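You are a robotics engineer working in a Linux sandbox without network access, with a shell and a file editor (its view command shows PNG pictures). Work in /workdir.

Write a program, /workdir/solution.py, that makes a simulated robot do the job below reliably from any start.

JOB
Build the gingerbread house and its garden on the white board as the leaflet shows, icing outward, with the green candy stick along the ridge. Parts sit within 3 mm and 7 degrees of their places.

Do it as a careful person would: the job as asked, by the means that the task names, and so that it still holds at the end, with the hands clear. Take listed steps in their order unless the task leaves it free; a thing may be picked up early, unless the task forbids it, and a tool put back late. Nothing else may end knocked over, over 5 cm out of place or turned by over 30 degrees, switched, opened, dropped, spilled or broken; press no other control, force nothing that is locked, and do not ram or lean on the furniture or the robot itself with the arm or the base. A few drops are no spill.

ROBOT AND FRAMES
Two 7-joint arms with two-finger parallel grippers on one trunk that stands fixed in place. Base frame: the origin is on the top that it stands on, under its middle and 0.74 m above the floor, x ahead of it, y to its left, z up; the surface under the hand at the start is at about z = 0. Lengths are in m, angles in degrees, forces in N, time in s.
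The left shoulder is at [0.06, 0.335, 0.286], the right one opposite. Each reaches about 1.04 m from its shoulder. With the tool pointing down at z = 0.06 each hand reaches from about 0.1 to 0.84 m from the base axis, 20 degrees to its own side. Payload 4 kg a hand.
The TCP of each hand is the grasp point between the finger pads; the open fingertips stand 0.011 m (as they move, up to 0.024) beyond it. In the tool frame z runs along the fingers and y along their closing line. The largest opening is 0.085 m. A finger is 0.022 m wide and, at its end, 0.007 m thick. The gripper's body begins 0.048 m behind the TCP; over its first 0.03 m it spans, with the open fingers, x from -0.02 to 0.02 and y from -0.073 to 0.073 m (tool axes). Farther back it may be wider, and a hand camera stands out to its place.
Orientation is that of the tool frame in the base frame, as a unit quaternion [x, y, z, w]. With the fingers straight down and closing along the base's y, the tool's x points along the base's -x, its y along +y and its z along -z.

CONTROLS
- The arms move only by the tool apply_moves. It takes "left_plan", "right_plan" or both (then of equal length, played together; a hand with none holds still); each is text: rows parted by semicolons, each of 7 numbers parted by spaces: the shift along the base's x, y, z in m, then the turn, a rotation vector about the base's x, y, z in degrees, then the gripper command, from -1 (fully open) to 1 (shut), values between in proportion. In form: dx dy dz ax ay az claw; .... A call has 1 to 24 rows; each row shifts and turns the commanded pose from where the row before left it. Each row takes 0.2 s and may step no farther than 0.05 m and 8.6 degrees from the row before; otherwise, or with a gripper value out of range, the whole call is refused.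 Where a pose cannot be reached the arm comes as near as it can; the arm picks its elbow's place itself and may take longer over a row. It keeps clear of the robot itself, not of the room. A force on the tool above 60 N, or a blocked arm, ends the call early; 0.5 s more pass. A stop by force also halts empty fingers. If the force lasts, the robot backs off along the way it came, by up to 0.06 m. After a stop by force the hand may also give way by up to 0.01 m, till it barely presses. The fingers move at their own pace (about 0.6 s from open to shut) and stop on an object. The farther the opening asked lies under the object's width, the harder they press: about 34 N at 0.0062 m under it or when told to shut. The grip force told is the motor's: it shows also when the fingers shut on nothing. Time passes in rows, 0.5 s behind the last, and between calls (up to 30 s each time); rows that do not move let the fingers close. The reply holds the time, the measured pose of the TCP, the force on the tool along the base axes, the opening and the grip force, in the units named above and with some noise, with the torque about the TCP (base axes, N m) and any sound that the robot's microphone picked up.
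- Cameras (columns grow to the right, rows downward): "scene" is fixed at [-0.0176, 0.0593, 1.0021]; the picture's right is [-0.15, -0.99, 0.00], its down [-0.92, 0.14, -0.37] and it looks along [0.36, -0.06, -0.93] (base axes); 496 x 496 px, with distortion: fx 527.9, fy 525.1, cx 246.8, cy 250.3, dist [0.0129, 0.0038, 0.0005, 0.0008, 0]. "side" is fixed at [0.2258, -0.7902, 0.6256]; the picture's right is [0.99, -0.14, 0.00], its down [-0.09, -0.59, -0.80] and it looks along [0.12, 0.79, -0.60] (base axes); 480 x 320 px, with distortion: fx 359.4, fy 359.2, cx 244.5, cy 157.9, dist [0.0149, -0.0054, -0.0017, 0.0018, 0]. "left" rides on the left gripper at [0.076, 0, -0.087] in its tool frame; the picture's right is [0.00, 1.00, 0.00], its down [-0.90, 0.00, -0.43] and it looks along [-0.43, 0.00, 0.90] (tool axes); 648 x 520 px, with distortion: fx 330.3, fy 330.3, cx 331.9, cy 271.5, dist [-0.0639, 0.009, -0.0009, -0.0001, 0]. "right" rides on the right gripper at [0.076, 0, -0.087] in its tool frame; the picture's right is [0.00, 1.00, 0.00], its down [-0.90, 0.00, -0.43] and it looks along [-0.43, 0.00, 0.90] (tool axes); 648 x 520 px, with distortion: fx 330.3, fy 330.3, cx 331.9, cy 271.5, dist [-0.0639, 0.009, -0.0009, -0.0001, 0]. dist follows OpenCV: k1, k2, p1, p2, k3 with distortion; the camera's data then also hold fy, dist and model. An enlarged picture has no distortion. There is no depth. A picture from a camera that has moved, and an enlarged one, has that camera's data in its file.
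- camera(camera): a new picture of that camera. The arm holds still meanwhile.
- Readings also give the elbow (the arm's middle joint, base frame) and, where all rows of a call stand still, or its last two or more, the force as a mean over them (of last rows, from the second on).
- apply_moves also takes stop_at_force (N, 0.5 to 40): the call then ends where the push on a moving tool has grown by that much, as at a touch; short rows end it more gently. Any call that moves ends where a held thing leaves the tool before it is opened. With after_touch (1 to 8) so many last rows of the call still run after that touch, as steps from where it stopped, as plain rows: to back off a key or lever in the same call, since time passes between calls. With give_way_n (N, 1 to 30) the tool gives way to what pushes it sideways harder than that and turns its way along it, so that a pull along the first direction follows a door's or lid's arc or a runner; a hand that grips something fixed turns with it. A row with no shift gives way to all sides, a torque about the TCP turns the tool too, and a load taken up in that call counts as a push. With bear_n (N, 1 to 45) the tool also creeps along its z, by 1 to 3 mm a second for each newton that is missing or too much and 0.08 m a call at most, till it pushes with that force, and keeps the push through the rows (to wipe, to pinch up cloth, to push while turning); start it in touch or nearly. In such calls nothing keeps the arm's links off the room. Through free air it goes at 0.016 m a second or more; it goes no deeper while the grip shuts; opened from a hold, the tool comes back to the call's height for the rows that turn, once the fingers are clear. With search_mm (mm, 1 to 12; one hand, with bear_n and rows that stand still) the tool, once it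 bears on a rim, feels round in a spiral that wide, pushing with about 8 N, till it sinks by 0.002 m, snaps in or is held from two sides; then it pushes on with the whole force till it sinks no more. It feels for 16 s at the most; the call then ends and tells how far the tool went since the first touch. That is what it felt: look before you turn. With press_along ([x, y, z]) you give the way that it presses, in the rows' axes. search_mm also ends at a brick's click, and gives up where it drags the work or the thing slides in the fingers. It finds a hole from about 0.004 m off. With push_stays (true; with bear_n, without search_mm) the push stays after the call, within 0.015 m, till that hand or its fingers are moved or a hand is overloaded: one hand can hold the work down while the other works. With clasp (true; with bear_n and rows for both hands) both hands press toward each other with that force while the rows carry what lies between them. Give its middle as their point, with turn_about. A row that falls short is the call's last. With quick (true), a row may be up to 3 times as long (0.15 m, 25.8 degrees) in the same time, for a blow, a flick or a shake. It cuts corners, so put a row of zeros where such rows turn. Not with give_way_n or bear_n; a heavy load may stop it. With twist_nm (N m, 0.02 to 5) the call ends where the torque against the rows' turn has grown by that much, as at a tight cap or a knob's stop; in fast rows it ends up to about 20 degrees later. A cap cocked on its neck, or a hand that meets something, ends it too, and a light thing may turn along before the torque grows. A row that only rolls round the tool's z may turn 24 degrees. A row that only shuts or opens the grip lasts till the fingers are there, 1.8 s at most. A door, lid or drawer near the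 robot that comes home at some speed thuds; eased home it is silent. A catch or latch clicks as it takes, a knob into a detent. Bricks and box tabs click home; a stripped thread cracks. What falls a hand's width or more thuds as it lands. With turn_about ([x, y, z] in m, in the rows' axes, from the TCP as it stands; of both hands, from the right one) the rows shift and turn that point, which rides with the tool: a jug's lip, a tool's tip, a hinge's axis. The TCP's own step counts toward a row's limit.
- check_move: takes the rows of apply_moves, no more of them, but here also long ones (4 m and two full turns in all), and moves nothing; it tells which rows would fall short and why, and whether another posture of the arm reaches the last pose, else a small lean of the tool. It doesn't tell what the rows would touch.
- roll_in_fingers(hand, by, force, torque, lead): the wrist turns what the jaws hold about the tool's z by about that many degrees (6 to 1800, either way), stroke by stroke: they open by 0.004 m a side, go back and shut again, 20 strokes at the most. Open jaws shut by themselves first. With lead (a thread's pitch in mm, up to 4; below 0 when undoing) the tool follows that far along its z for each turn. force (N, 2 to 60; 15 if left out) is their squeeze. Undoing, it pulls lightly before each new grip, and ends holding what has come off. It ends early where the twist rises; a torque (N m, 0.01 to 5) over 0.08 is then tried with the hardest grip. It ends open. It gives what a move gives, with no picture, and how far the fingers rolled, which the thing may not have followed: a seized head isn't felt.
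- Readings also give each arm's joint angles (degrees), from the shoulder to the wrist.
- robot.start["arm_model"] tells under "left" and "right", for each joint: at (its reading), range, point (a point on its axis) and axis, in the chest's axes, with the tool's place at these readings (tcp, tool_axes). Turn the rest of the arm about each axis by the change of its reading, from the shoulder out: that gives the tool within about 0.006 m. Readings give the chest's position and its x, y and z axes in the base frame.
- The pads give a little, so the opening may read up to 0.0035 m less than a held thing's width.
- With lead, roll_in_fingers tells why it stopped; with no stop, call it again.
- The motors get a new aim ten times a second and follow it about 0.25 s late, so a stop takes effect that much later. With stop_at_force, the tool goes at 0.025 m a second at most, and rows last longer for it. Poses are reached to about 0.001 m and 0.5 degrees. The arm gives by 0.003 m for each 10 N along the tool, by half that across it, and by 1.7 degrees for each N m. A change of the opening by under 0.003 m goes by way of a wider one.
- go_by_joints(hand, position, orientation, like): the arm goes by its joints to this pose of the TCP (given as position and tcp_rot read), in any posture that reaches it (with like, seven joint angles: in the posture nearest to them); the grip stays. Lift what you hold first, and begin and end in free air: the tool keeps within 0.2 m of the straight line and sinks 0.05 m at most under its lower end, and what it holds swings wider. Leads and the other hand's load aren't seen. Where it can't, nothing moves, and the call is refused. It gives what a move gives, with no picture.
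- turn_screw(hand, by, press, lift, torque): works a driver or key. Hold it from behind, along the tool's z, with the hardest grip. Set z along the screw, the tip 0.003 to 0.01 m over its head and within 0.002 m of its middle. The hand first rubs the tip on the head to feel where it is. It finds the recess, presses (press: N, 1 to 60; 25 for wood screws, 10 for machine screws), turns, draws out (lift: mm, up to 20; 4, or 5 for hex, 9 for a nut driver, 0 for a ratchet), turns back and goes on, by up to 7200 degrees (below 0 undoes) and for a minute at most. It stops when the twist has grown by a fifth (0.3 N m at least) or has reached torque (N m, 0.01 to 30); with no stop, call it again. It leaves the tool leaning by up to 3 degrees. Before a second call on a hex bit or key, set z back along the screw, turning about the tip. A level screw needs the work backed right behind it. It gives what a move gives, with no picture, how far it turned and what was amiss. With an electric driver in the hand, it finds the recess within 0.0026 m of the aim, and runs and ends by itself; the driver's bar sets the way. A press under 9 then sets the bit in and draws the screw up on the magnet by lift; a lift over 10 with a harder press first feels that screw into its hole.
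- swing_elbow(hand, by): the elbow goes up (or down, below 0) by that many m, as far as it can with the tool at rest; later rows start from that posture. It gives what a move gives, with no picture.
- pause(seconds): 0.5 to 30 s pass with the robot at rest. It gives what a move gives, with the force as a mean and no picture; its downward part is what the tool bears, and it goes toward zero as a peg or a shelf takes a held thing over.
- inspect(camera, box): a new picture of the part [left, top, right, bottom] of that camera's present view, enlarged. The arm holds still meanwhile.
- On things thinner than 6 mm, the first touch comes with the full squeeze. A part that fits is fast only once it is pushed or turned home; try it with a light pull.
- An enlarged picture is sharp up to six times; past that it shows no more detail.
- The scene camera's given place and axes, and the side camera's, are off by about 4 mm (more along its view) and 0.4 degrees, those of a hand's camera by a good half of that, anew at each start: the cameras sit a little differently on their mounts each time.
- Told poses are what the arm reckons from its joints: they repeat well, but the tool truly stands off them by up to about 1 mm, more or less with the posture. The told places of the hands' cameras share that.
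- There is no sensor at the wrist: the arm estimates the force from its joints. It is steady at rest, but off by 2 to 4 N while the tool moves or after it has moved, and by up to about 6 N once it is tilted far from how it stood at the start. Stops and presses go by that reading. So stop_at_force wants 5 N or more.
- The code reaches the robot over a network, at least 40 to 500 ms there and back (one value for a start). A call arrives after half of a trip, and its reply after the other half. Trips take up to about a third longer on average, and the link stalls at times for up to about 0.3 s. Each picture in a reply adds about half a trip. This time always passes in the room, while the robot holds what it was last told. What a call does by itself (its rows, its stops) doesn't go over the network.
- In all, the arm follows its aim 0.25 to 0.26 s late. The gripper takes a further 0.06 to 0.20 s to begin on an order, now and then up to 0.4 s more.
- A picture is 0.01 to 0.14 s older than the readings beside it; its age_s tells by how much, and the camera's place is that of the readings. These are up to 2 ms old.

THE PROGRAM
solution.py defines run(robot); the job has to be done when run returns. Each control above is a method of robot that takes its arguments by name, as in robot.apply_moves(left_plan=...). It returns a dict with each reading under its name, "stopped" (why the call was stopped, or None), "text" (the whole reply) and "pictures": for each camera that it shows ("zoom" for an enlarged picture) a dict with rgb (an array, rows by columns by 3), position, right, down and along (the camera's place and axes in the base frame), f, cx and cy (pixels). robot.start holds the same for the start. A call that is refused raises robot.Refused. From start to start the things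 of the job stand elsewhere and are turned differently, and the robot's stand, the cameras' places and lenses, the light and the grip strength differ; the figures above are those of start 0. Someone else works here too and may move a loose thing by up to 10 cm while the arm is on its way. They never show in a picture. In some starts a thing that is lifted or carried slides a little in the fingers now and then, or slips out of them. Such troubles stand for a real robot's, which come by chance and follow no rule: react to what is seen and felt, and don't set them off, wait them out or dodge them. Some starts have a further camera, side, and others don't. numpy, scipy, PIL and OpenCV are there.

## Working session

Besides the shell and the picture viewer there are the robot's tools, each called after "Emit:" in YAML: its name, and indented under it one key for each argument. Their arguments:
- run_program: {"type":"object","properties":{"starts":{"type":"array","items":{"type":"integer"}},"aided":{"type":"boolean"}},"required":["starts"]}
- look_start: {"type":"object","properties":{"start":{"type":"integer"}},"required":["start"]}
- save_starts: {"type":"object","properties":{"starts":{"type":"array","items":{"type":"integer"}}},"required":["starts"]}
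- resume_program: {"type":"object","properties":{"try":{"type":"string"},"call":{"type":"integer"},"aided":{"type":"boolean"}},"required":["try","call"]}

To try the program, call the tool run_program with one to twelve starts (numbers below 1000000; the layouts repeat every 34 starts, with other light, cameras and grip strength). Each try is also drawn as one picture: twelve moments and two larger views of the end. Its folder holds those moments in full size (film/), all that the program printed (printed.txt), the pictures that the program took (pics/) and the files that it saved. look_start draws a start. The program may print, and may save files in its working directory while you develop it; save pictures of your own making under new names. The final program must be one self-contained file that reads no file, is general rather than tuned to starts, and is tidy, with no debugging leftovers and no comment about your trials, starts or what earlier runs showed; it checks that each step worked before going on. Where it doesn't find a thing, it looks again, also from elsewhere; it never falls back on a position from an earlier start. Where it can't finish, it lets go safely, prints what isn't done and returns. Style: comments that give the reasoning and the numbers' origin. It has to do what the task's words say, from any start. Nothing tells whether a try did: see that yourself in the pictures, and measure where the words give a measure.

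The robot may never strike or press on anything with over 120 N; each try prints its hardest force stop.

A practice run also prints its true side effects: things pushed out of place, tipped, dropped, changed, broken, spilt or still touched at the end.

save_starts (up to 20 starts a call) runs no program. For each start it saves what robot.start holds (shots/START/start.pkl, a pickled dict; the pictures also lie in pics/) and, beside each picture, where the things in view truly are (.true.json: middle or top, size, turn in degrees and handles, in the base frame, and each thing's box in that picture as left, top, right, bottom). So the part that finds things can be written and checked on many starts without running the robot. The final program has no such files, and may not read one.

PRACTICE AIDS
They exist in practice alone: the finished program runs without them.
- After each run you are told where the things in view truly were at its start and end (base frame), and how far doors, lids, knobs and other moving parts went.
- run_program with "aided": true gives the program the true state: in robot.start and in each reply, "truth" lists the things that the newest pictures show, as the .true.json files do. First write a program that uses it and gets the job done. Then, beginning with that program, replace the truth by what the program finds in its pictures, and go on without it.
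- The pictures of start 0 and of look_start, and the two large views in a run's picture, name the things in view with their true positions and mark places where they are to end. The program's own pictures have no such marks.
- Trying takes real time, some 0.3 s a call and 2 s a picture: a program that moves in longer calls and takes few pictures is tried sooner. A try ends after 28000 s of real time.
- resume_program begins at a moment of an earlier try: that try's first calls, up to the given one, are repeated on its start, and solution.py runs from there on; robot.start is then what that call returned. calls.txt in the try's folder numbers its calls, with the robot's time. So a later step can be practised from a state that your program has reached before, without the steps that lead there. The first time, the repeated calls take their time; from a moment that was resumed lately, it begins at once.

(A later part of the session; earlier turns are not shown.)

```bash
cd /workdir && cat src/f_search.py src/g_kit.py src/h_plan.py
```

```text
# ---------------------------------------------------------------- finding things without knowing where they are

class Search:
    """Sorts a picture's pixels by colour, and tries poses of a thing against that."""

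    def __init__(self, view, hiding):
        """hiding: spheres (centre, radius) that stand for the robot; nothing is known of what they cover."""
        self.view = view
        logs = np.log(cv2.GaussianBlur(view.rgb, (0, 0), 0.7) + 8)
        cloth = (logs[..., 1] - logs[..., 0] > 0.05) & (logs[..., 1] - logs[..., 2] > 0.07)
        # Colours count relative to the green table, which takes exposure and colour cast out.
        logs -= np.median(logs[cloth], 0) if cloth.sum() > 500 else np.log(vec(*COLOURS["table"]) + 8)
        red, yellow, light = logs[..., 0] - logs[..., 1], logs[..., 1] - logs[..., 2], logs.mean(2)
        classes = {"table": (red < 0.08) & (np.abs(yellow) < 0.12),
                   "white": (red > 0.07) & (red < 0.3) & (yellow < 0.03) & (light > 0.2),
                   "brown": (red > 0.27) & (yellow > 0.06) & (yellow < 0.6),
                   "ginger": (red > 0.46) & (yellow > 0.06) & (yellow < 0.6),
                   "yellow": (red < 0.5) & (red > 0.12) & (yellow > 0.6)}
        # Print, icing and slots leave gaps in a thing's colour; close those of up to 20 mm.
        gap = cv2.getStructuringElement(cv2.MORPH_ELLIPSE, (int(10 * view.f / view.T[2, 3]) * 2 + 1,) * 2)
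        for name in ("white", "brown", "ginger"):
            closed = cv2.morphologyEx(classes[name].astype(np.uint8), cv2.MORPH_CLOSE, gap) > 0
            classes[name] = closed & ~classes["table"]
        classes["white or brown"] = classes["white"] | classes["brown"]
        known = np.ones(light.shape, np.uint8)
        known[[0, -1]] = known[:, [0, -1]] = 0
        for centre, radius in hiding:
            seen = apply(inv(view.T), centre)
            if seen[2] > radius:
                cv2.circle(known, view.pixels(seen).astype(int), int(view.f * radius / seen[2]), 0, -1)
        self.maps = {name: (2 * mask.astype(np.float32) - 1) * known for name, mask in classes.items()}

    def cover(self, things):
        """These things are found, so no other can be where they show."""
        shown = render(self.view, [(t.shape, inv(self.view.T) @ t.T) for t in things])[1] >= 0
        for values in self.maps.values():
            values[shown] = -1

    def at(self, name, points):
        """1 where the points have this colour, -1 where they have another, 0 where they aren't seen."""
        pixels = np.clip(np.round(self.view.project(points)), 0, self.view.size - 1).astype(int)
        return self.maps[name][pixels[..., 1], pixels[..., 0]]

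    def scores(self, probes, places):
        """How well each place (x, y, yaw) fits the probes: sets of points with a colour and a weight."""
        c, s = np.cos(np.radians(places[:, 2:])), np.sin(np.radians(places[:, 2:]))
        total = 0
        for (x, y, z), name, weight in ((points.T, name, weight) for points, name, weight in probes):
            points = np.stack([places[:, :1] + c * x - s * y, places[:, 1:2] + s * x + c * y, z + 0 * c], -1)
            # Points outside the thing can only count against it; else a half hidden thing slides into view.
            total = total + weight * self.at(name, points).clip(-(weight > 0), 1).mean(1)
        return total

    def best(self, probes, pitch, count, allowed=None):
        """The best few places on the table, each well apart from the better ones or turned from them."""
        points, name, _ = probes[0]
        spots = grid(np.arange(-200, 1100, pitch), np.arange(-900, 900, pitch), [0])
        spots = spots[self.at(name, spots + (0, 0, points[:, 2].mean())) >= 0]
        places = (spots[:, None] + grid([0], [0], np.arange(0, 360, 10))).reshape(-1, 3)
        places = places if allowed is None else places[allowed(places)]
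        if not len(places):
            return []
        scores = np.concatenate([self.scores(probes, p) for p in np.array_split(places, len(places) // 3000 + 1)])
        found = []
        while len(found) < count and len(places):
            place = places[scores.argmax()]
            far = ((np.linalg.norm(places[:, :2] - place[:2], axis=1) > 3 * pitch)
                   | (np.cos(np.radians(places[:, 2] - place[2])) < 0.7))
            places, scores = places[far], scores[far]
            for size in (0.4, 0.15):
                tries = place + size * grid(*[range(-2, 3)] * 3) * (pitch, pitch, 10)
                values = self.scores(probes, tries)
                place = tries[values >= values.max() - 0.01].mean(0)
            found.append((values.max(), place))
        return found

    def blobs(self, name):
        """Middles and areas (pixels) of the patches of a colour, the largest first."""
        _, _, stats, middles = cv2.connectedComponentsWithStats((self.maps[name] > 0).astype(np.uint8))
        return sorted(zip(middles[1:], stats[1:, cv2.CC_STAT_AREA]), key=lambda blob: -blob[1])


def grid(*values):
    return np.array(list(itertools.product(*values)), float)


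def rectangle_probes(half_x, half_y, T, table_z):
    """Points all over a rectangle, and points just outside it at table_z."""
    inner = grid(np.linspace(5 - half_x, half_x - 5, 7), np.linspace(5 - half_y, half_y - 5, 7), [0])
    ring = grid(np.linspace(-1, 1, 9), np.linspace(-1, 1, 9), [0])
    ring = ring[np.abs(ring).max(1) == 1] * (half_x + 12, half_y + 12, 0) + (0, 0, table_z)
    return apply(T, inner), apply(T, ring)


def probes_for(thing, parts):
    """What a thing looks like to the search, with the parts that stand on it."""
    if thing.kind == "leaflet":
        inner, ring = rectangle_probes(210, 148.5, turn(x=60) @ shift(y=148.5), 0)
        return [(inner, "white", 1.0), (ring, "white", -0.7)]
    top = shift(z=REST_HEIGHT[thing.kind])
    inner, ring = rectangle_probes(*thing.shape.corners.max(0)[:2], top, -10)
    colour = "brown" if thing.kind != "board" else "white or brown" if parts else "white"
    probes = [(inner, colour, 1.0), (ring, colour, -0.7)]
    plates = [apply(top @ p.local, p.shape.middle + 0.8 * (p.shape.corners[::7] - p.shape.middle))
              for p in parts if p.kind in ("wall", "door gable", "window gable", "roof", "door", "fence")]
    return probes + [(np.concatenate(plates), "ginger", 0.6)] if plates else probes
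# ---------------------------------------------------------------- where the parts go, and how they can be held

class Seat:
    """A place for a part on a base: its poses there (more than one if it is symmetric), the way that
    it goes in, and for how many mm it is guided on that way."""

    def __init__(self, name, kind, poses, depth, way=(0, 0, -1), drop=0.0):
        self.name, self.kind, self.poses, self.depth = name, kind, poses, depth
        self.way, self.drop = vec(*way), drop


def spun(T, count):
    return [T @ turn(z=360 * k / count) for k in range(count)]


HOUSE = shift(-25, 25)  # the middle of the house on the board
HOLE_DEPTH = 15


def roof_seat(name, yaw):
    # The lugs are centred 54 mm down the slope, and the holes 36.7 mm over the roof's lower edge.
    slope = HOUSE @ turn(z=yaw) @ SLOPE
    lying = pose(vec((0, 0, -1), (1, 0, 0), (0, -1, 0)), (54 + 36.7, 0, PLATE))
    return Seat(name, "roof", [slope @ lying], 10, -slope[:3, 2])


# The leaflet's steps in their order, in the board's frame; the front of the house looks along -y.
STEPS = [
    [Seat("left wall", "wall", [flat(-65, 25, -90)], 10), Seat("right wall", "wall", [flat(15, 25, 90)], 10)],
    [Seat("window gable", "window gable", [flat(-25, 70, 180)], 59),
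     Seat("door gable", "door gable", [flat(-25, -20, 0)], 59)],
    [Seat("door", "door", [flat(-25, -30, 0)], 10)],
    [Seat("tabbed tree half", "tabbed tree", spun(shift(86, 35), 2), 10)],
    [Seat("pointed tree half", "pointed tree", spun(flat(86, 35, 90), 2), 62)],
    [roof_seat("left roof", 180), roof_seat("right roof", 0)],
    [Seat("candy stick", "stick", [HOUSE @ flat(0, 0, yaw, 111.5) @ turn(y=-90) @ shift(z=-65) for yaw in (90, -90)], 2, drop=4.5)],
    [Seat("left fence", "fence", spun(shift(-79, -82), 2), 10), Seat("right fence", "fence", spun(shift(29, -82), 2), 10)],
    [Seat("left cane", "cane", [flat(-55, -58, 180, -HOLE_DEPTH)], HOLE_DEPTH),
     Seat("right cane", "cane", [flat(5, -58, 0, -HOLE_DEPTH)], HOLE_DEPTH),
     Seat("lollipop", "lollipop", spun(shift(95, -60, -HOLE_DEPTH), 12), HOLE_DEPTH)],
]


class Grasp:
    """The tool's pose in a part's frame, the part's width there, and how much less it is liked than the best."""

    def __init__(self, T, width, cost):
        self.T, self.width, self.cost = T, width, cost

    def opening(self, picking):
        return min(self.width + (11 if picking else 6), 85)


def grasps(middle, closing, angle, width, cost, beyond=10):
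    """Fingers closing along the part's x or y, leaning by angle from its z, with their tips this far
    beyond middle. The camera can be on either side."""
    lean = turn(y=angle) if closing == "y" else turn(x=angle) @ turn(z=90)
    T = shift(*middle) @ lean @ DOWN @ shift(z=beyond - finger_tip(width))
    return [Grasp(T @ turn(z=yaw), width, cost) for yaw in (0, 180)]


def fan(middle, closing, angles, width, cost=0.0, beyond=10):
    """Upright is best: the arm reaches that most easily, and the pads then square the part's weight."""
    return [g for a in angles for g in grasps(middle, closing, a, width, cost + abs(a) / 50, beyond)]


def kit_grasps():
    leans, thick = (0, 15, -15, 30, -30, 45, -45, 60, -60), 2 * PLATE
    gables = fan((0, 0, 85), "y", leans, thick)
    for side in (1, -1):
        gables += fan((15 * side, 0, 72), "y", (30 * side, 45 * side, 60 * side), thick, 0.2)
    # The second roof can only be held where it overhangs a gable, with the lower finger clear of the first roof.
    roofs = fan((0, 0, 76), "y", leans, thick)
    for side, x, z, angle in itertools.product((1, -1), (58, 61), (45, 55, 65), (30, 40, 50, 60, 75)):
        roofs += grasps((side * x, 0, z), "y", side * angle, thick, 0.2 + angle / 50 + (x - 58) / 10 + (65 - z) / 100, 0)
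    # No finger fits between the door and its gable, so the door goes in held by its two side edges.
    doors = fan((0, 0, 33), "y", leans, thick)
    for angle, z in itertools.product((12, 20, 30, 45), (14, 20)):
        # The pads' nearest corners end 2.2 mm before the gable.
        doors += grasps((0, 4.5 - 11 * np.cos(np.radians(angle)), z), "x", angle, 32, abs(angle - 20) / 50 + z / 100, 0)
    # The fingers must not reach the roofs beside the stick: their lowest corner is 5 mm under its axis.
    sticks = []
    for angle in (35, 45, 55, 70, 90):
        c, s = np.cos(np.radians(angle)), np.sin(np.radians(angle))
        sticks += grasps((0, 0, 78), "y", angle, 11, abs(angle - 50) / 40, (5 - 11 * c) / s)
    return {
        # Off its middle, a wall leaves room for the knuckles beside the peak of the gable behind it.
        "wall": [g for x in (0, 26, -26) for g in fan((x, 0, 49), "y", leans, thick, abs(x) / 80)],
        "door gable": gables, "window gable": gables, "roof": roofs, "door": doors, "stick": sticks,
        "fence": fan((0, 0, 22), "y", leans, thick),
        "tabbed tree": fan((0, 0, 48), "y", leans, thick),
        # The fingers come down onto the other half, which is 62 mm high.
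        "pointed tree": (fan((0, 0, 64), "y", (0,), thick, 0, 0) + fan((0, 0, 65.5), "y", (15, -15), thick, 0.2, 0)
                         + fan((0, 0, 67.5), "y", (30, -30), thick, 0.4, 0)),
        "cane": (fan((11, 0, 71), "y", leans, 8) + fan((0, 0, 55), "y", (-45, -60, -75), 8)
                 + fan((12.5, 0, 64), "x", (15, -15, 30, -30, 45, -45), 33, 0.5, 8)),
        "lollipop": (fan((0, 0, 67), "y", (30, 45, 60, 75, 90), 26, 0, 5)
                     + fan((0, 0, 67), "y", (120, 135, 150), 26, 0, 5)),
    }


GRASPS = kit_grasps()
# ---------------------------------------------------------------- planning

HAND_CAMERA = shift(75.7, 0, -86.7) @ turn(z=90) @ turn(x=-25.5)  # its told place in the tool frame
BACK = 60  # the fingers come in, and leave, straight along their own axis over this distance


class Arm:
    """What is known of one arm: its model, its last readings and what it holds."""

    def __init__(self, name, start):
        chest = pose(np.array(start["chest axes"]).T, 1000 * np.array(start["chest position"]))
        self.name, self.chain, self.load = name, Chain(start["arm_model"][name], chest), None
        self.mount_error, self.bias, self.pictures = np.eye(4), np.zeros(3), 0
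        self.read(start)
        x, y, z = self.chain.shoulder
        self.column = [span((x, y, 0), (x, y, z), 55), span((x, y, z), (x, y, z), 72)]
        # Parked, the hand hangs on the far side of its shoulder, above everything on the table.
        out = flat(x, y, 100 * np.sign(y)) @ shift(280, 0, 450)
        postures, _ = self.chain.postures(np.array([out @ turn(z=a) @ DOWN for a in range(0, 360, 10)]), (0,))
        self.parked = postures[np.abs(postures[:, [0, 2, 4, 6]]).sum(1).argmin()]

    def read(self, reply):
        def value(key):
            return np.array(reply[f"{self.name}_{key}"], float)
        self.T = pose(Rotation.from_quat(value("tcp_rot")).as_matrix(), 1000 * value("position") + self.bias)
        self.q, self.width, self.force = value("joint angles"), 1000 * float(value("gripper_width")), value("ft_force")
        self.grip = float(value("grasp_force"))

    def follow(self, camera):
        """The told TCP and the told camera can disagree by 2 mm. All is measured by the camera, so that counts."""
        tool, self.pictures = camera @ inv(HAND_CAMERA), self.pictures + 1
        self.bias += (tool - self.T)[:3, 3] / min(self.pictures, 4)
        self.T = tool

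    def body(self, q, width, load=None):
        """The solids of the gripper, its load and the two long links, and their poses in each posture."""
        T, points, axes = self.chain.forward(q)
        hand = gripper_boxes(width) + (load.boxes(load.local) if load else [])
        links = [span((0, -20, -self.chain.upper + 170), (0, 20, 0), 60), span((0, -12, 0), (0, 12, self.chain.fore), 55)]
        solids = Solids(hand + links)
        elbows = np.tile(np.eye(4), (len(T), 2, 1, 1))
        along = unit(np.diff(points[:, [1, 3, 5]], axis=1))
        hinge = np.broadcast_to(axes[:, 3:4], along.shape)
        elbows[..., :3, :] = np.stack([np.cross(hinge, along), hinge, along, np.broadcast_to(points[:, 3:4], along.shape)], 3)
        return solids, np.concatenate([T[:, None] @ solids.T[:-2], elbows @ solids.T[-2:]], 1)

    def boxes(self, q):
        """The arm as the other one has to see it; the robot itself keeps some 20 mm between the two."""
        solids, frames = self.body(q, self.width, self.load)
        return list(zip(frames[0], solids.half, solids.radius + 20))

    def spheres(self):
        """Balls along the arm, to tell where it hides the table from a camera."""
        points = self.chain.forward(self.q)[1][0]
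        joints = [points[1] * (1, 1, 0), points[1], points[3], points[5], apply(self.T, vec(0, 0, -40))]
        return [(centre, 62) for a, b in zip(joints, joints[1:]) for centre in np.linspace(a, b, 14)]

    def gaps(self, q, fixed, width, load=None):
        solids, frames = self.body(q, width, load)
        return solids.gaps(frames, fixed)

    def strain(self, q):
        """A cost for postures near a joint's limit, with the wrist straight or behind the post, or the elbow low."""
        _, points, _ = self.chain.forward(q)
        hinge = unit(np.cross(points[:, 3] - points[:, 1], points[:, 5] - points[:, 1]))
        twisted = (np.abs(q[:, [0, 2, 4]]).max(1) - 110).clip(0) / 30 + (60 - points[:, 5, 0]).clip(0) / 100
        return ((20 - self.chain.slack(q)).clip(0) ** 2 / 100 + (25 - np.abs(q[:, 5])).clip(0) / 12
                + hinge[:, 2] ** 2 + twisted)


def travel(a, b):
    """A cost for going from posture a to posture b."""
    return (np.abs(a - b) * (1, 1, 1, 1, 1, 1, 0.5)).max(-1) / 250


class Stop:
    """A way for one arm to pick a part up or to put it down, with the postures before and after."""

    def __init__(self, arm, grasp, T, cost, before, after):
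        self.arm, self.grasp, self.T, self.cost, self.before, self.after = arm, grasp, T, cost, before, after


class Room:
    """The two arms, the things on the table and the parts of the kit."""

    def __init__(self, start):
        self.arms = [Arm(name, start) for name in HANDS]
        self.things, self.parts = {}, []

    def other(self, arm):
        return self.arms[arm is self.arms[0]]

    def on(self, base):
        return [part for part in self.parts if part.base is base]

    def furniture(self, without=None):
        things = [t for t in list(self.things.values()) + self.parts if t is not without and t.base not in self.arms]
        return [TABLE] + POST + self.arms[0].column + self.arms[1].column + [b for t in things for b in t.boxes()]

    def stops(self, arms, part, poses, way, depth, picking, choices):
        """All ways to take a part from these poses, or to bring it there, with one of the grasps in choices."""
        furniture = self.furniture(part)
        fixed, found = Solids(furniture), []
        outs = [shift(*-way * d) for d in np.linspace(0, depth + 15, 4)]
        backs = [shift(z=-d) for d in (0, 6, 15, 30, BACK)]
        pairs = list(itertools.product(choices, poses))
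        tools = np.array([T @ grasp.T for grasp, T in pairs])
        gaps = np.empty(len(pairs))
        for width in {grasp.width for grasp in choices}:
            these = np.flatnonzero([grasp.width == width for grasp, _ in pairs])
            sweeps = ((width, outs @ tools[these, None]), (pairs[these[0]][0].opening(picking), tools[these, None] @ backs))
            each = [(Solids(gripper_boxes(w)), T.reshape(-1, 1, 4, 4)) for w, T in sweeps]
            gaps[these] = np.hstack([s.gaps(T @ s.T, fixed, 6.0).reshape(len(these), -1) for s, T in each]).min(1)
        free = np.flatnonzero(gaps > 0.5)
        for arm in arms if len(free) else ():
            q, index = arm.chain.postures(tools[free])
            if not len(q):
                continue
            order = np.lexsort((arm.strain(q), index))
            easiest = order[np.arange(len(order)) - np.searchsorted(index[order], index[order]) < 3]
            index = free[index[easiest]]
            q, fine = arm.chain.refine(q[easiest], tools[index])
            (out, fine_out), (back, fine_back) = (arm.chain.refine(q, T, 5) for T in
                                                  (outs[-1] @ tools[index], tools[index] @ backs[-1]))
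            ends = (back, q, out)
            costs = np.max([arm.strain(e) for e in ends], 0) + (4 - gaps[index]).clip(0) ** 2 / 8
            fine &= fine_out & fine_back & (np.min([arm.chain.slack(e) for e in ends], 0) > 5) & (costs < 5)
            # The gripper was tried above; here it is the links' turn, and the other arm's.
            others = Solids(self.other(arm).boxes(self.other(arm).parked))
            for e in ends:
                if fine.any():
                    solids, frames = arm.body(e[fine], 20)
                    links = Solids(list(zip(solids.T, solids.half, solids.radius))[-2:])
                    fine[fine] = np.minimum(links.gaps(frames[:, -2:], fixed), solids.gaps(frames, others)) > 0
            found += [Stop(arm, *pairs[index[k]], costs[k], *((back[k], out[k]) if picking else (out[k], back[k])))
                      for k in np.flatnonzero(fine)]
        return found

    def picks(self, part, choices=None):
        poses = [part.T]
        if part.kind in ("stick", "lollipop"):
            poses = spun(part.T, 12) if abs(part.T[2, 2]) > 0.7 else [level(part.T)]
        depth = max(REST_HEIGHT.get(part.base.kind, 0) - apply(part.T, part.shape.corners)[:, 2].min(), 0) if part.base else 0
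        return self.stops(self.arms, part, poses, vec(0, 0, -1), depth + 10, True, choices or GRASPS[part.kind])

    def placings(self, arms, part, seat, base, choices):
        poses = [base.T @ shift(*-seat.drop * seat.way) @ T for T in seat.poses]
        return self.stops(arms, part, poses, base.T[:3, :3] @ seat.way, seat.depth, False, choices)

    def transfers(self, picks, placings):
        """Pairs of a pick and a placing by the same arm with the same grasp, the best first, with their costs."""
        groups, found = {}, []
        for stop in placings:
            groups.setdefault((stop.arm, stop.grasp), []).append(stop)
        groups = {key: (stops, np.array([s.cost for s in stops]), np.array([s.before for s in stops]))
                  for key, stops in groups.items()}
        for pick in picks:
            if (pick.arm, pick.grasp) in groups:
                stops, costs, befores = groups[pick.arm, pick.grasp]
                costs = costs + travel(pick.after, befores) + pick.cost + pick.grasp.cost + travel(pick.arm.q, pick.before)
                found.append((costs.min(), pick, stops[costs.argmin()]))
        return sorted(found, key=lambda item: item[0])

    def route(self, arm, start, goal, width, load, boxes):
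        """Postures to pass, in straight lines of the joints, on a way from start to goal between the boxes."""
        fixed, ends = Solids(boxes), np.array([start, goal])
        tools = arm.chain.forward(ends)[0]
        end_gaps = arm.gaps(ends, fixed, width, load)

        def free(a, b):
            q = np.linspace(a, b, int(np.abs(a - b).max() / 1.5) + 3)
            # 20 mm of room on the way; less close to an end that has less itself.
            distances = np.linalg.norm(arm.chain.forward(q)[0][:, None, :3, 3] - tools[:, :3, 3], axis=2)
            needed = np.minimum((end_gaps - 1 + 0.1 * distances).min(1), 20)
            return (arm.gaps(q, fixed, width, load) >= needed).all()

        lifts = [shift(z=z) @ shift(*(-back * T[:3, 2])) @ T for T in tools
                 for z, back in ((50, 0), (110, 0), (180, 0), (0, 60), (80, 60))]
        q, good = arm.chain.refine(np.repeat(ends, 5, 0), np.array(lifts), 8)
        nodes, random = np.vstack([ends, q[good & (arm.chain.slack(q) > 3)]]), np.random.default_rng(0)
        blocked, passed = set(), set()
        for spread in (0, 20, 40, 60, 90):
            if spread:
                more = ends[0] + random.random((60, 1)) * (ends[1] - ends[0]) + random.normal(0, spread, (60, 7)) * 0.6
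                more = more[(arm.chain.slack(more) > 5) & (arm.chain.forward(more)[0][:, 2, 3] < 550)]
                nodes = np.vstack([nodes, more[arm.gaps(more, fixed, width, load) > 20]]) if len(more) else nodes
            lengths = np.abs(nodes[:, None] - nodes).max(2) + np.linalg.norm(nodes[:, None] - nodes, axis=2) + 10
            for edge in blocked:
                lengths[edge] = lengths[edge[::-1]] = 0
            for _ in range(150):
                before = dijkstra(lengths, indices=1, return_predecessors=True)[1]
                if before[0] < 0:
                    break
                path = [0]
                while path[-1] != 1:
                    path.append(before[path[-1]])
                for edge in zip(path, path[1:]):
                    if edge not in passed and not free(*nodes[list(edge)]):
                        blocked.add(edge)
                        lengths[edge] = lengths[edge[::-1]] = 0
                        break
                    passed.add(edge)
                else:
                    return nodes[path]
        raise Failed(f"no free way for the {arm.name} arm")

    def passable(self, part, pick, placing):
        """Whether there are free ways to the pick and from there to the placing, with the other arm parked."""
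        arm, other = pick.arm, self.other(pick.arm)
        held, parked = Thing(part.kind, inv(pick.grasp.T)), other.boxes(other.parked)
        try:
            self.route(arm, arm.q, pick.before, pick.grasp.opening(True), None, self.furniture() + parked)
            self.route(arm, pick.after, placing.before, pick.grasp.width, held, self.furniture(part) + parked)
        except Failed:
            return False
        return True

    def viewpoints(self, arm, target, distance, tilts=(0, 15, 30)):
        """Postures from which the hand's camera sees the target past the fingers, the easiest first."""
        back = shift(*-(HAND_CAMERA[:3, 3] + distance * unit(vec(-0.25, 0, 1))))
        tools = np.array([flat(*target[:2], yaw, target[2]) @ turn(y=tilt) @ DOWN @ back
                          for yaw in range(0, 360, 20) for tilt in tilts])
        q, index = arm.chain.postures(tools, (0, 30, -30))
        q, fine = arm.chain.refine(q, tools[index])
        other = self.other(arm)
        fine &= arm.gaps(q, Solids(self.furniture() + other.boxes(other.parked)), 85, arm.load) > 25
        q = q[fine & (arm.chain.slack(q) > 8)]
        return q[np.argsort(arm.strain(q) + travel(arm.q, q))]


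def level(T):
    """The same lying round part, rolled about its axis so that its x points upward."""
    y = unit(np.cross(T[:3, 2], (0, 0, 1)))
    return pose(np.c_[np.cross(y, T[:3, 2]), y, T[:3, 2]], T[:3, 3])
```

```bash
cd /workdir && cat src/i_hands.py src/j_job.py
```

```text
# ---------------------------------------------------------------- moving and looking

class Hands:
    """The robot's controls, with the room's model kept up to date."""

    def __init__(self, robot):
        self.robot, self.room = robot, Room(robot.start)
        self.claws = {arm: -1.0 for arm in self.room.arms}
        self.scene_shift, self.squeezes = np.eye(4), {}

    def call(self, control, **arguments):
        reply = getattr(self.robot, control)(**arguments)
        for arm in self.room.arms:
            if arm.name + "_position" in reply:
                arm.read(reply)
        return reply

    def plan(self, arm, poses):
        rows = [np.r_[step(a, b) * (0.001, 0.001, 0.001, 1, 1, 1), self.claws[arm]] for a, b in zip(poses, poses[1:])]
        return {arm.name + "_plan": ";".join(" ".join(f"{value:.5f}" for value in row) for row in rows)}

    def play(self, arm, poses, **options):
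        """Goes through the poses, a row each; tells why it stopped, if it did."""
        for k in range(0, len(poses) - 1, 24):
            stopped = self.call("apply_moves", **self.plan(arm, poses[k:k + 25]), **options)["stopped"]
            if stopped:
                return stopped
        return None

    def slide(self, arm, *targets, pace=20.0, **options):
        """Goes in straight lines, pace mm a row. Steps count from the measured pose, so errors don't add up."""
        poses = [arm.T]
        for target in targets:
            start, (distance, angle) = poses[-1], apart(poses[-1], target)
            count = int(max(distance / pace, angle / 5)) + 1
            poses += [moved(start, step(start, target) * (k + 1) / count) for k in range(count)]
        return self.play(arm, poses, **options)

    def fingers(self, arm, opening):
        self.claws[arm] = 1 - 2 * opening / 85
        self.play(arm, [arm.T, arm.T])

    def grip(self, arm, width):
        """Closes on a thing this wide with 10 to 17 N; from 21 N on, gingerbread and candy give.

        The force follows from how far under the width the fingers are sent, in steps of 1 mm.
        """
        for _ in range(3):
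            under = self.squeezes.setdefault(width, min(4, round(width)))
            self.fingers(arm, round(width) - under)
            print(" grip", width, under, round(arm.width, 1), arm.grip)
            if not width - 3.5 < arm.width < width + 2 or arm.grip < 1:
                return False
            if arm.grip > 10 or under >= round(width):
                return True
            self.squeezes[width] = min(under + int(np.clip((14 - arm.grip) / (arm.grip / (under - 1.5)), 1, 3)), round(width))
            self.fingers(arm, width + 4)
        return False

    def reaches(self, arm, poses):
        """Asks the robot whether it can follow these poses from where it is."""
        chosen = np.unique(np.linspace(0, len(poses) - 1, 25).round().astype(int))
        return not self.call("check_move", **self.plan(arm, [poses[k] for k in chosen])).get(f"{arm.name} hand would fall short")

    def by_joints(self, arm, goal):
        """In pieces of at most 50 degrees, so that the tool stays near the way that was found free."""
        for q in np.linspace(arm.q, goal, int(np.abs(goal - arm.q).max() / 50) + 2)[1:]:
            T = arm.chain.forward(q)[0][0]
            try:
                reply = self.call("go_by_joints", hand=arm.name, position=(T[:3, 3] / 1000).tolist(),
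                                  orientation=Rotation.from_matrix(T[:3, :3]).as_quat().tolist(), like=q.tolist())
            except self.robot.Refused as refusal:
                raise Failed(f"the {arm.name} arm refused its way: {refusal}")
            if reply["stopped"]:
                raise Failed(f"the {arm.name} arm was stopped: {reply['stopped']}")

    def travel(self, arm, goal, opening=None, boxes=None):
        """Takes the arm to a posture on a free way, after parking the other one."""
        other = self.room.other(arm)
        if goal is not arm.parked:
            self.park(other)
        width = arm.width if opening is None else max(opening, arm.width) if arm.width < 40 else opening
        if opening is not None and opening < arm.width - 20:
            self.fingers(arm, opening)
        elif opening is not None:
            self.claws[arm] = 1 - 2 * opening / 85
        way = self.room.route(arm, arm.q, goal, width, arm.load, (boxes or self.room.furniture()) + other.boxes(other.q))

        # Rows are much faster than go_by_joints. Each leg starts and ends slowly, so no corner is cut.
        postures = [arm.q]
        for a, b in zip(way, way[1:]):
            tools = arm.chain.forward(np.linspace(a, b, 21))[0]
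            distance, angle = 20 * np.max([apart(*pair) for pair in zip(tools, tools[1:])], 0)
            count = int(1.3 * max(distance / 48, angle / 8.2)) + 2
            part = np.arange(1, count + 1) / count
            postures += list(a + (part - 0.28 * np.sin(2 * np.pi * part) / (2 * np.pi))[:, None] * (b - a))
        poses = list(arm.chain.forward(np.array(postures))[0])
        if self.reaches(arm, poses):
            stopped = self.play(arm, poses)
            if stopped:
                raise Failed(f"the {arm.name} arm was stopped: {stopped}")
        else:
            self.play(arm, [arm.T, arm.T])
            for q in way[1:]:
                self.by_joints(arm, q)
        if apart(arm.T, poses[-1])[0] > 8 or apart(arm.T, poses[-1])[1] > 3:
            raise Failed(f"the {arm.name} arm fell short")

    def park(self, arm, boxes=None):
        if apart(arm.T, arm.chain.forward(arm.parked)[0][0])[0] > 20:
            self.travel(arm, arm.parked, boxes=boxes)

    def look(self, source, box=None):
        """A picture from an arm's camera or from a named one; enlarged, if a box is given."""
        name = source if isinstance(source, str) else source.name
        reply = self.call("camera", camera=name) if box is None else self.call("inspect", camera=name, box=box)
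        view = View(reply["pictures"][name if box is None else "zoom"])
        view.camera, view.arm = name, None if isinstance(source, str) else source
        if view.arm:
            view.arm.follow(view.T)
            view.T = view.T @ view.arm.mount_error
            view.tool, view.width = view.arm.T, view.arm.width
        elif name == "scene":
            view.T = self.scene_shift @ view.T
        return view

    def closer(self, view, centre, radius):
        """An enlarged picture, by the same camera, of a ball of this radius."""
        seen = apply(inv(view.T), centre)
        half = np.minimum(view.f * radius / seen[2] * view.size / view.size[1], view.size / 2)
        middle = np.clip(view.pixels(seen), half, view.size - half)
        return self.look(view.arm or view.camera, [int(value) for value in np.r_[middle - half, middle + half]])

    def fit(self, views, loose, widths, calibrate=None):
        """Fits things to the views and leaves them where they fit best.

        loose lists a thing, a frame on its base, and how far it may shift along and turn about that
        frame's axes (sigmas). With calibrate, that arm's camera is fitted too, by its finger pads.
        """
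        things = [thing for thing, _, _ in loose]
        everything = list(self.room.things.values()) + self.room.parts
        tracked = things + [t for t in everything if t.base in things and t not in things]
        rest = [t for t in everything if t not in tracked]
        before = [thing.local for thing in things]
        grippers = [(finger_pads(v.width), finger_bodies(v.width)) if v.arm else () for v in views]

        def scene(x, k):
            for i, (thing, frame, _) in enumerate(loose):
                thing.local = frame @ small(x[6 * i:6 * i + 6]) @ inv(frame) @ before[i]
            seen = inv(views[k].T @ small(x[-6:]) if calibrate else views[k].T)
            gripper = [(shape, seen @ views[k].tool) for shape in grippers[k]]
            return [(t.shape, seen @ t.T) for t in tracked] + gripper + [(t.shape, seen @ t.T) for t in rest]

        # A hand's camera sits about 2 mm and 0.25 degrees off its told place.
        sigma = np.concatenate([s for _, _, s in loose] + [(2, 2, 2, 0.3, 0.3, 0.3)] * bool(calibrate))
        fit = Fit(views, scene, len(tracked) + bool(calibrate), np.maximum(sigma, 1e-3), widths)
        scene(fit.x, 0)
        fit.of = {thing: fit.support(k) for k, thing in enumerate(tracked)}
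        if calibrate:
            calibrate.mount_error = calibrate.mount_error @ small(fit.x[-6:])
        return fit
# ---------------------------------------------------------------- the job

def standing(thing, spread):
    """A thing on the table, for fit: it may be off by spread mm. The arm errs by 0.5 mm and 0.1 degrees."""
    return thing, thing.local, (spread, spread, 0.6, 0.1, 0.1, spread / 4)


def slotted(part):
    """A part in a slot or hole: 0.5 mm of play lets it shift and lean a little."""
    lean = 2.0 if part.kind in ("cane", "stick", "lollipop") else 0.05
    return part, part.local, (0.3, 0.3, 0.1, max(lean, 0.7), lean, 5.0 if part.kind == "cane" else 0.5)


def gripped(part):
    """A part between the pads: it can only slide along them and turn about their closing line."""
    return part, shift(z=15), (1.0, 0.15, 1.0, 0.15, 1.5, 3.0 if abs(part.local[1, 0]) > 0.7 else 0.15)


class Job(Hands):

    # ------------------------------------------------------------ finding the things

    def search(self, view):
        pole = [(vec(-15 - 0.14 * z, 0, z), 70 if z < 120 else 25) for z in range(40, 700, 15)]
        return Search(view, pole + [s for arm in self.room.arms if arm is not view.arm for s in arm.spheres()])

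    def candidates(self, search, thing):
        """Poses in which the thing fits the picture, with their merits, the best first."""
        view, found = search.view, []

        def faces_camera(places):
            yaw = np.radians(places[:, 2])
            normals = np.c_[0.866 * np.sin(yaw), -0.866 * np.cos(yaw), np.full(len(yaw), 0.5)]
            return (unit(view.T[:3, 3] - places * (1, 1, 0)) * normals).sum(1) > 0.45

        leaflet = thing.kind == "leaflet"
        probes = probes_for(thing, self.room.on(thing))
        for score, place in search.best(probes, 30 if leaflet else 20, 5, faces_camera if leaflet else None):
            thing.put(flat(*place, REST_HEIGHT[thing.kind]))
            fit = self.fit([view], [standing(thing, 20)], (8, 4, 2, 1))
            found.append((score + (0.5 if leaflet else 2) * fit.support()[0], thing.T))
        return sorted(found, key=lambda item: -item[0])

    def survey(self):
        room = self.room
        rise = {arm: max(380 - arm.T[2, 3], 0) for arm in room.arms}
        plans = [self.plan(arm, [shift(z=z) @ arm.T for z in np.linspace(0, rise[arm], 6)]) for arm in room.arms]
        self.call("apply_moves", **plans[0], **plans[1])
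        # Nothing is known of the table yet, except that the leaflet is the highest thing on it.
        unknown = room.furniture() + [span((-200, -900, 0), (1100, 900, 270))]
        for arm in room.arms:
            self.park(arm, unknown)

        view = self.look("scene")
        self.overview = search = self.search(view)
        away = flat(5000, 0, 0)
        for kind in ("board", "large rack", "small rack", "leaflet"):
            room.things[kind] = thing = Thing(kind, away)
            room.parts += [Thing(part, T, thing) for part, T in RACK_PLACES.get(kind, [])]
        for thing in room.things.values():
            merit, T = self.candidates(search, thing)[0]
            thing.put(T)
            search.cover([thing] + room.on(thing))
            print("found", thing.kind, round(merit, 2), T[:2, 3].round(), round(yaw_of(T)))

        # A rack looks much the same from both ends; an enlarged picture tells them apart.
        for kind in ("large rack", "small rack"):
            rack, tries = room.things[kind], []
            close = self.closer(view, rack.T[:3, 3], 190)
            for T in spun(rack.T, 2):
                rack.put(T)
                tries.append((self.fit([close], [standing(rack, 10)], (5, 2.5, 1.2, 0.7)).support()[0], rack.T))
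            rack.put(max(tries, key=lambda item: item[0])[1])
            print(kind, [round(m, 2) for m, _ in tries])

        board, racks = room.things["board"], [room.things["large rack"], room.things["small rack"]]
        if sum(np.linalg.norm(a.chain.shoulder - r.T[:3, 3]) - np.linalg.norm(a.chain.shoulder - o.T[:3, 3])
               for a, r, o in zip(room.arms, racks, racks[::-1])) > 0:
            racks.reverse()
        pairs = sorted(zip(room.arms, racks), key=lambda pair: pair[1].kind == "large rack")
        for arm, rack in pairs:
            seen_at = board.T
            views = [self.visit(arm, thing.T[:3, 3], 300) for thing in (board, rack)]
            fit = self.fit(views, [standing(board, 10), standing(rack, 10)], (8, 4, 2, 1, 0.6), calibrate=arm)
            print("calibrated", arm.name, fit.x[-6:].round(2), np.round([fit.of[board][0], fit.of[rack][0]], 2))
            if arm is pairs[0][0]:
                # The scene camera's error is much the same for all that it saw.
                self.scene_shift = shift(*(board.T - seen_at)[:2, 3])
                for thing in room.things.values():
                    if thing not in (board, rack):
                        thing.put(self.scene_shift @ thing.T)
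        view.T = self.scene_shift @ view.T
        self.lollipop = Thing("lollipop", away)
        room.parts.append(self.lollipop)
        self.find_lollipop(view)

    def visit(self, arm, target, distance):
        """A picture of the target from the arm's camera."""
        for q in self.room.viewpoints(arm, target, distance)[:4]:
            try:
                self.travel(arm, q)
                return self.look(arm)
            except Failed as trouble:
                print(trouble)
        raise Failed(f"the {arm.name} arm finds no place to look from")

    def find_lollipop(self, view):
        """Finds the yellow head, on the table or on a rack, and then the white stick that leaves it."""
        part, search = self.lollipop, self.search(view)
        for pixel, area in search.blobs("yellow")[:3]:
            base = next((t for t in self.room.things.values() if t.kind != "leaflet" and
                         (np.abs(apply(inv(t.T), view.on_level(pixel, t.T[2, 3] + 13))[:2]) < t.shape.corners.max(0)[:2]).all()), None)
            head = view.on_level(pixel, 13 + (base.T[2, 3] if base else 0))
            if not 0.1 < area / (np.pi * (13 * view.f / apply(inv(view.T), head)[2]) ** 2) < 1.6:
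                continue
            if view.f / apply(inv(view.T), head)[2] < 1:
                return self.find_lollipop(self.closer(view, head, 110))
            poses = [shift(*head) @ turn(z=yaw) @ turn(y=-tilt) @ shift(z=-67)
                     for tilt in (81, 180) for yaw in range(0, 360, 3)]
            stick = grid([0], [0], range(2, 50, 3))
            along = np.array([apply(T, stick) for T in poses])
            sideways = unit(np.cross(along[:, -1] - along[:, 0], along[:, 0] - view.T[:3, 3]))[:, None]
            light = [np.log(view.colours(view.project(along + d * sideways))[..., 2] + 8) for d in (0, -6, 6)]
            ridge = (light[0] - np.maximum(light[1], light[2])).clip(-0.1, 0.3).mean(1)
            part.put(poses[ridge.argmax()])
            fit = self.fit([view], [(part, shift(*head), (3, 3, 1, 2, 2, 3))], (3, 1.5, 0.8, 0.5))
            print("lollipop", head.round(), ridge.max().round(2), part.T[:3, 2].round(2), fit.x.round(1), np.round(fit.of[part], 2))
            if fit.of[part][0] > 0.5:
                return True
        return False

    # ------------------------------------------------------------ one part from one place to another

    def choose(self, part, seat):
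        """The pick and the placing to do next, and the seat and base that the placing is for."""
        room, board = self.room, self.room.things["board"]
        picks = room.picks(part)
        placings = room.placings(room.arms, part, seat, board, GRASPS[part.kind])
        options = [(cost, pick, placing, seat, board) for cost, pick, placing in room.transfers(picks, placings)]
        for cost, *option in options[:8]:
            if room.passable(part, *option[:2]):
                print("plan", seat.name, option[0].arm.name, round(cost, 2), option[0].grasp.T[:3, 2].round(2))
                return option
        raise Failed("no arm can take it to its place")

    def pick(self, part, stop):
        arm, grasp = stop.arm, stop.grasp
        part.put(stop.T, part.base)
        on_part = grasp.T
        self.travel(arm, stop.before, grasp.opening(True))
        planned = part.T @ on_part
        view = self.look(arm)
        if part.base:
            fit = self.fit([view], [standing(part.base, 2), slotted(part)], (2.5, 1.2, 0.7, 0.5))
            print(" pre", fit.x.round(1), np.round(fit.of[part.base], 2), np.round(fit.of[part], 2))
        elif not self.find_lollipop(view):
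            raise Failed("it isn't where it was")
        target = part.T @ on_part
        if part.base is None:
            target = level(part.T) @ grasp.T
        if apart(planned, target)[0] > 8 or apart(planned, target)[1] > 10:
            raise Failed("it has moved")
        stopped = (self.slide(arm, target @ shift(z=8 - BACK), target @ shift(z=-6), pace=5, stop_at_force=10)
                   or self.slide(arm, target, pace=3, stop_at_force=10))
        print(" at", step(arm.T, target).round(1))
        if stopped:
            self.slide(arm, arm.T @ shift(z=-BACK))
            raise Failed(f"the fingers met something: {stopped}")
        if not self.grip(arm, grasp.width):
            self.fingers(arm, grasp.opening(True))
            self.slide(arm, arm.T @ shift(z=-BACK))
            raise Failed(f"the fingers closed to {arm.width:.1f} mm")
        # The pads square the part and centre it.
        held = inv(arm.T) @ part.T
        error = step(inv(on_part), held)
        part.local = moved(inv(on_part), error * (1, 0, 1, 0, 1, 0))
        part.base, arm.load = arm, part
        lifted = shift(z=arm.chain.forward(stop.after)[0][0][2, 3] - arm.T[2, 3]) @ arm.T
        stopped = self.slide(arm, lifted, pace=5, stop_at_force=20)
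        if stopped:
            raise Failed(f"lifting stopped: {stopped}")
        before = part.local
        fit = self.fit([self.look(arm)], [gripped(part)], (2, 1, 0.6, 0.4))
        print(" held", fit.x.round(2), np.round(fit.of[part], 2))
        part.local = before

    def place(self, part, stop, seat, base):
        arm, grasp = stop.arm, stop.grasp
        on_base = inv(base.T) @ shift(*seat.drop * base.T[:3, :3] @ seat.way) @ stop.T
        self.travel(arm, stop.before)
        before = part.local
        fit = self.fit([self.look(arm)], [standing(base, 2), gripped(part)], (2.5, 1.2, 0.7, 0.5))
        print(" hover", fit.x.round(1), np.round(fit.of[base], 2), np.round(fit.of[part], 2))
        part.local = before
        way = base.T[:3, :3] @ seat.way

        def over(height):
            return shift(*-height * way) @ base.T @ on_base @ inv(part.local)

        for height in (9, 5.5, 2):
            if self.slide(arm, over(seat.depth + seat.drop + height), pace=3, stop_at_force=7):
                print("  early stop")
                break
            print("  line", step(arm.T, over(seat.depth + seat.drop + height)).round(1))
        rest = arm.force
        stopped = self.slide(arm, over(seat.drop or -3), pace=2.5 if seat.depth < 30 else 4, stop_at_force=7)
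        left = step(arm.T, over(0))
        print(" in", stopped and stopped[:40], "left", round(left[:3] @ way, 1), left.round(1), (arm.force - rest).round(1))
        self.fingers(arm, grasp.opening(False))
        arm.load, part.base, part.local = None, base, on_base
        self.slide(arm, arm.T @ shift(z=-10), arm.T @ shift(z=-BACK), pace=12)
        fit = self.fit([self.look(arm)], [standing(base, 1), (part, part.local, (1, 1, 2, 2, 2, 2))], (2.5, 1.2, 0.7, 0.5))
        print(" after", fit.x.round(1), np.round(fit.of[base], 2), np.round(fit.of[part], 2))
        part.local = on_base

    def install(self, seat):
        board = self.room.things["board"]
        part = next(p for p in self.room.parts if p.kind == seat.kind and p.base is not board)
        for _ in range(3):
            try:
                pick, placing, where, base = self.choose(part, seat)
                self.pick(part, pick)
                return self.place(part, placing, where, base)
            except Failed as trouble:
                print(f"{seat.name}: {trouble}")
                if part.base in self.room.arms:
                    arm = part.base
                    if "left the tool" not in str(trouble):
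                        raise
                    print("DROP", seat.name, arm.T[:3, 3].round())
                    self.fit([self.look(arm)], [standing(board, 1)], (1,))
                    arm.load = None
                    self.room.parts.remove(part)
                    self.park(arm)
                    self.fit([self.closer(self.look("scene"), vec(300, 0, 0), 300)], [standing(board, 1)], (1,))
                    return


def run(robot):
    job = Job(robot)
    job.survey()
    for seats in STEPS:
        for seat in seats:
            job.install(seat)
    for arm in job.room.arms:
        job.park(arm)
```

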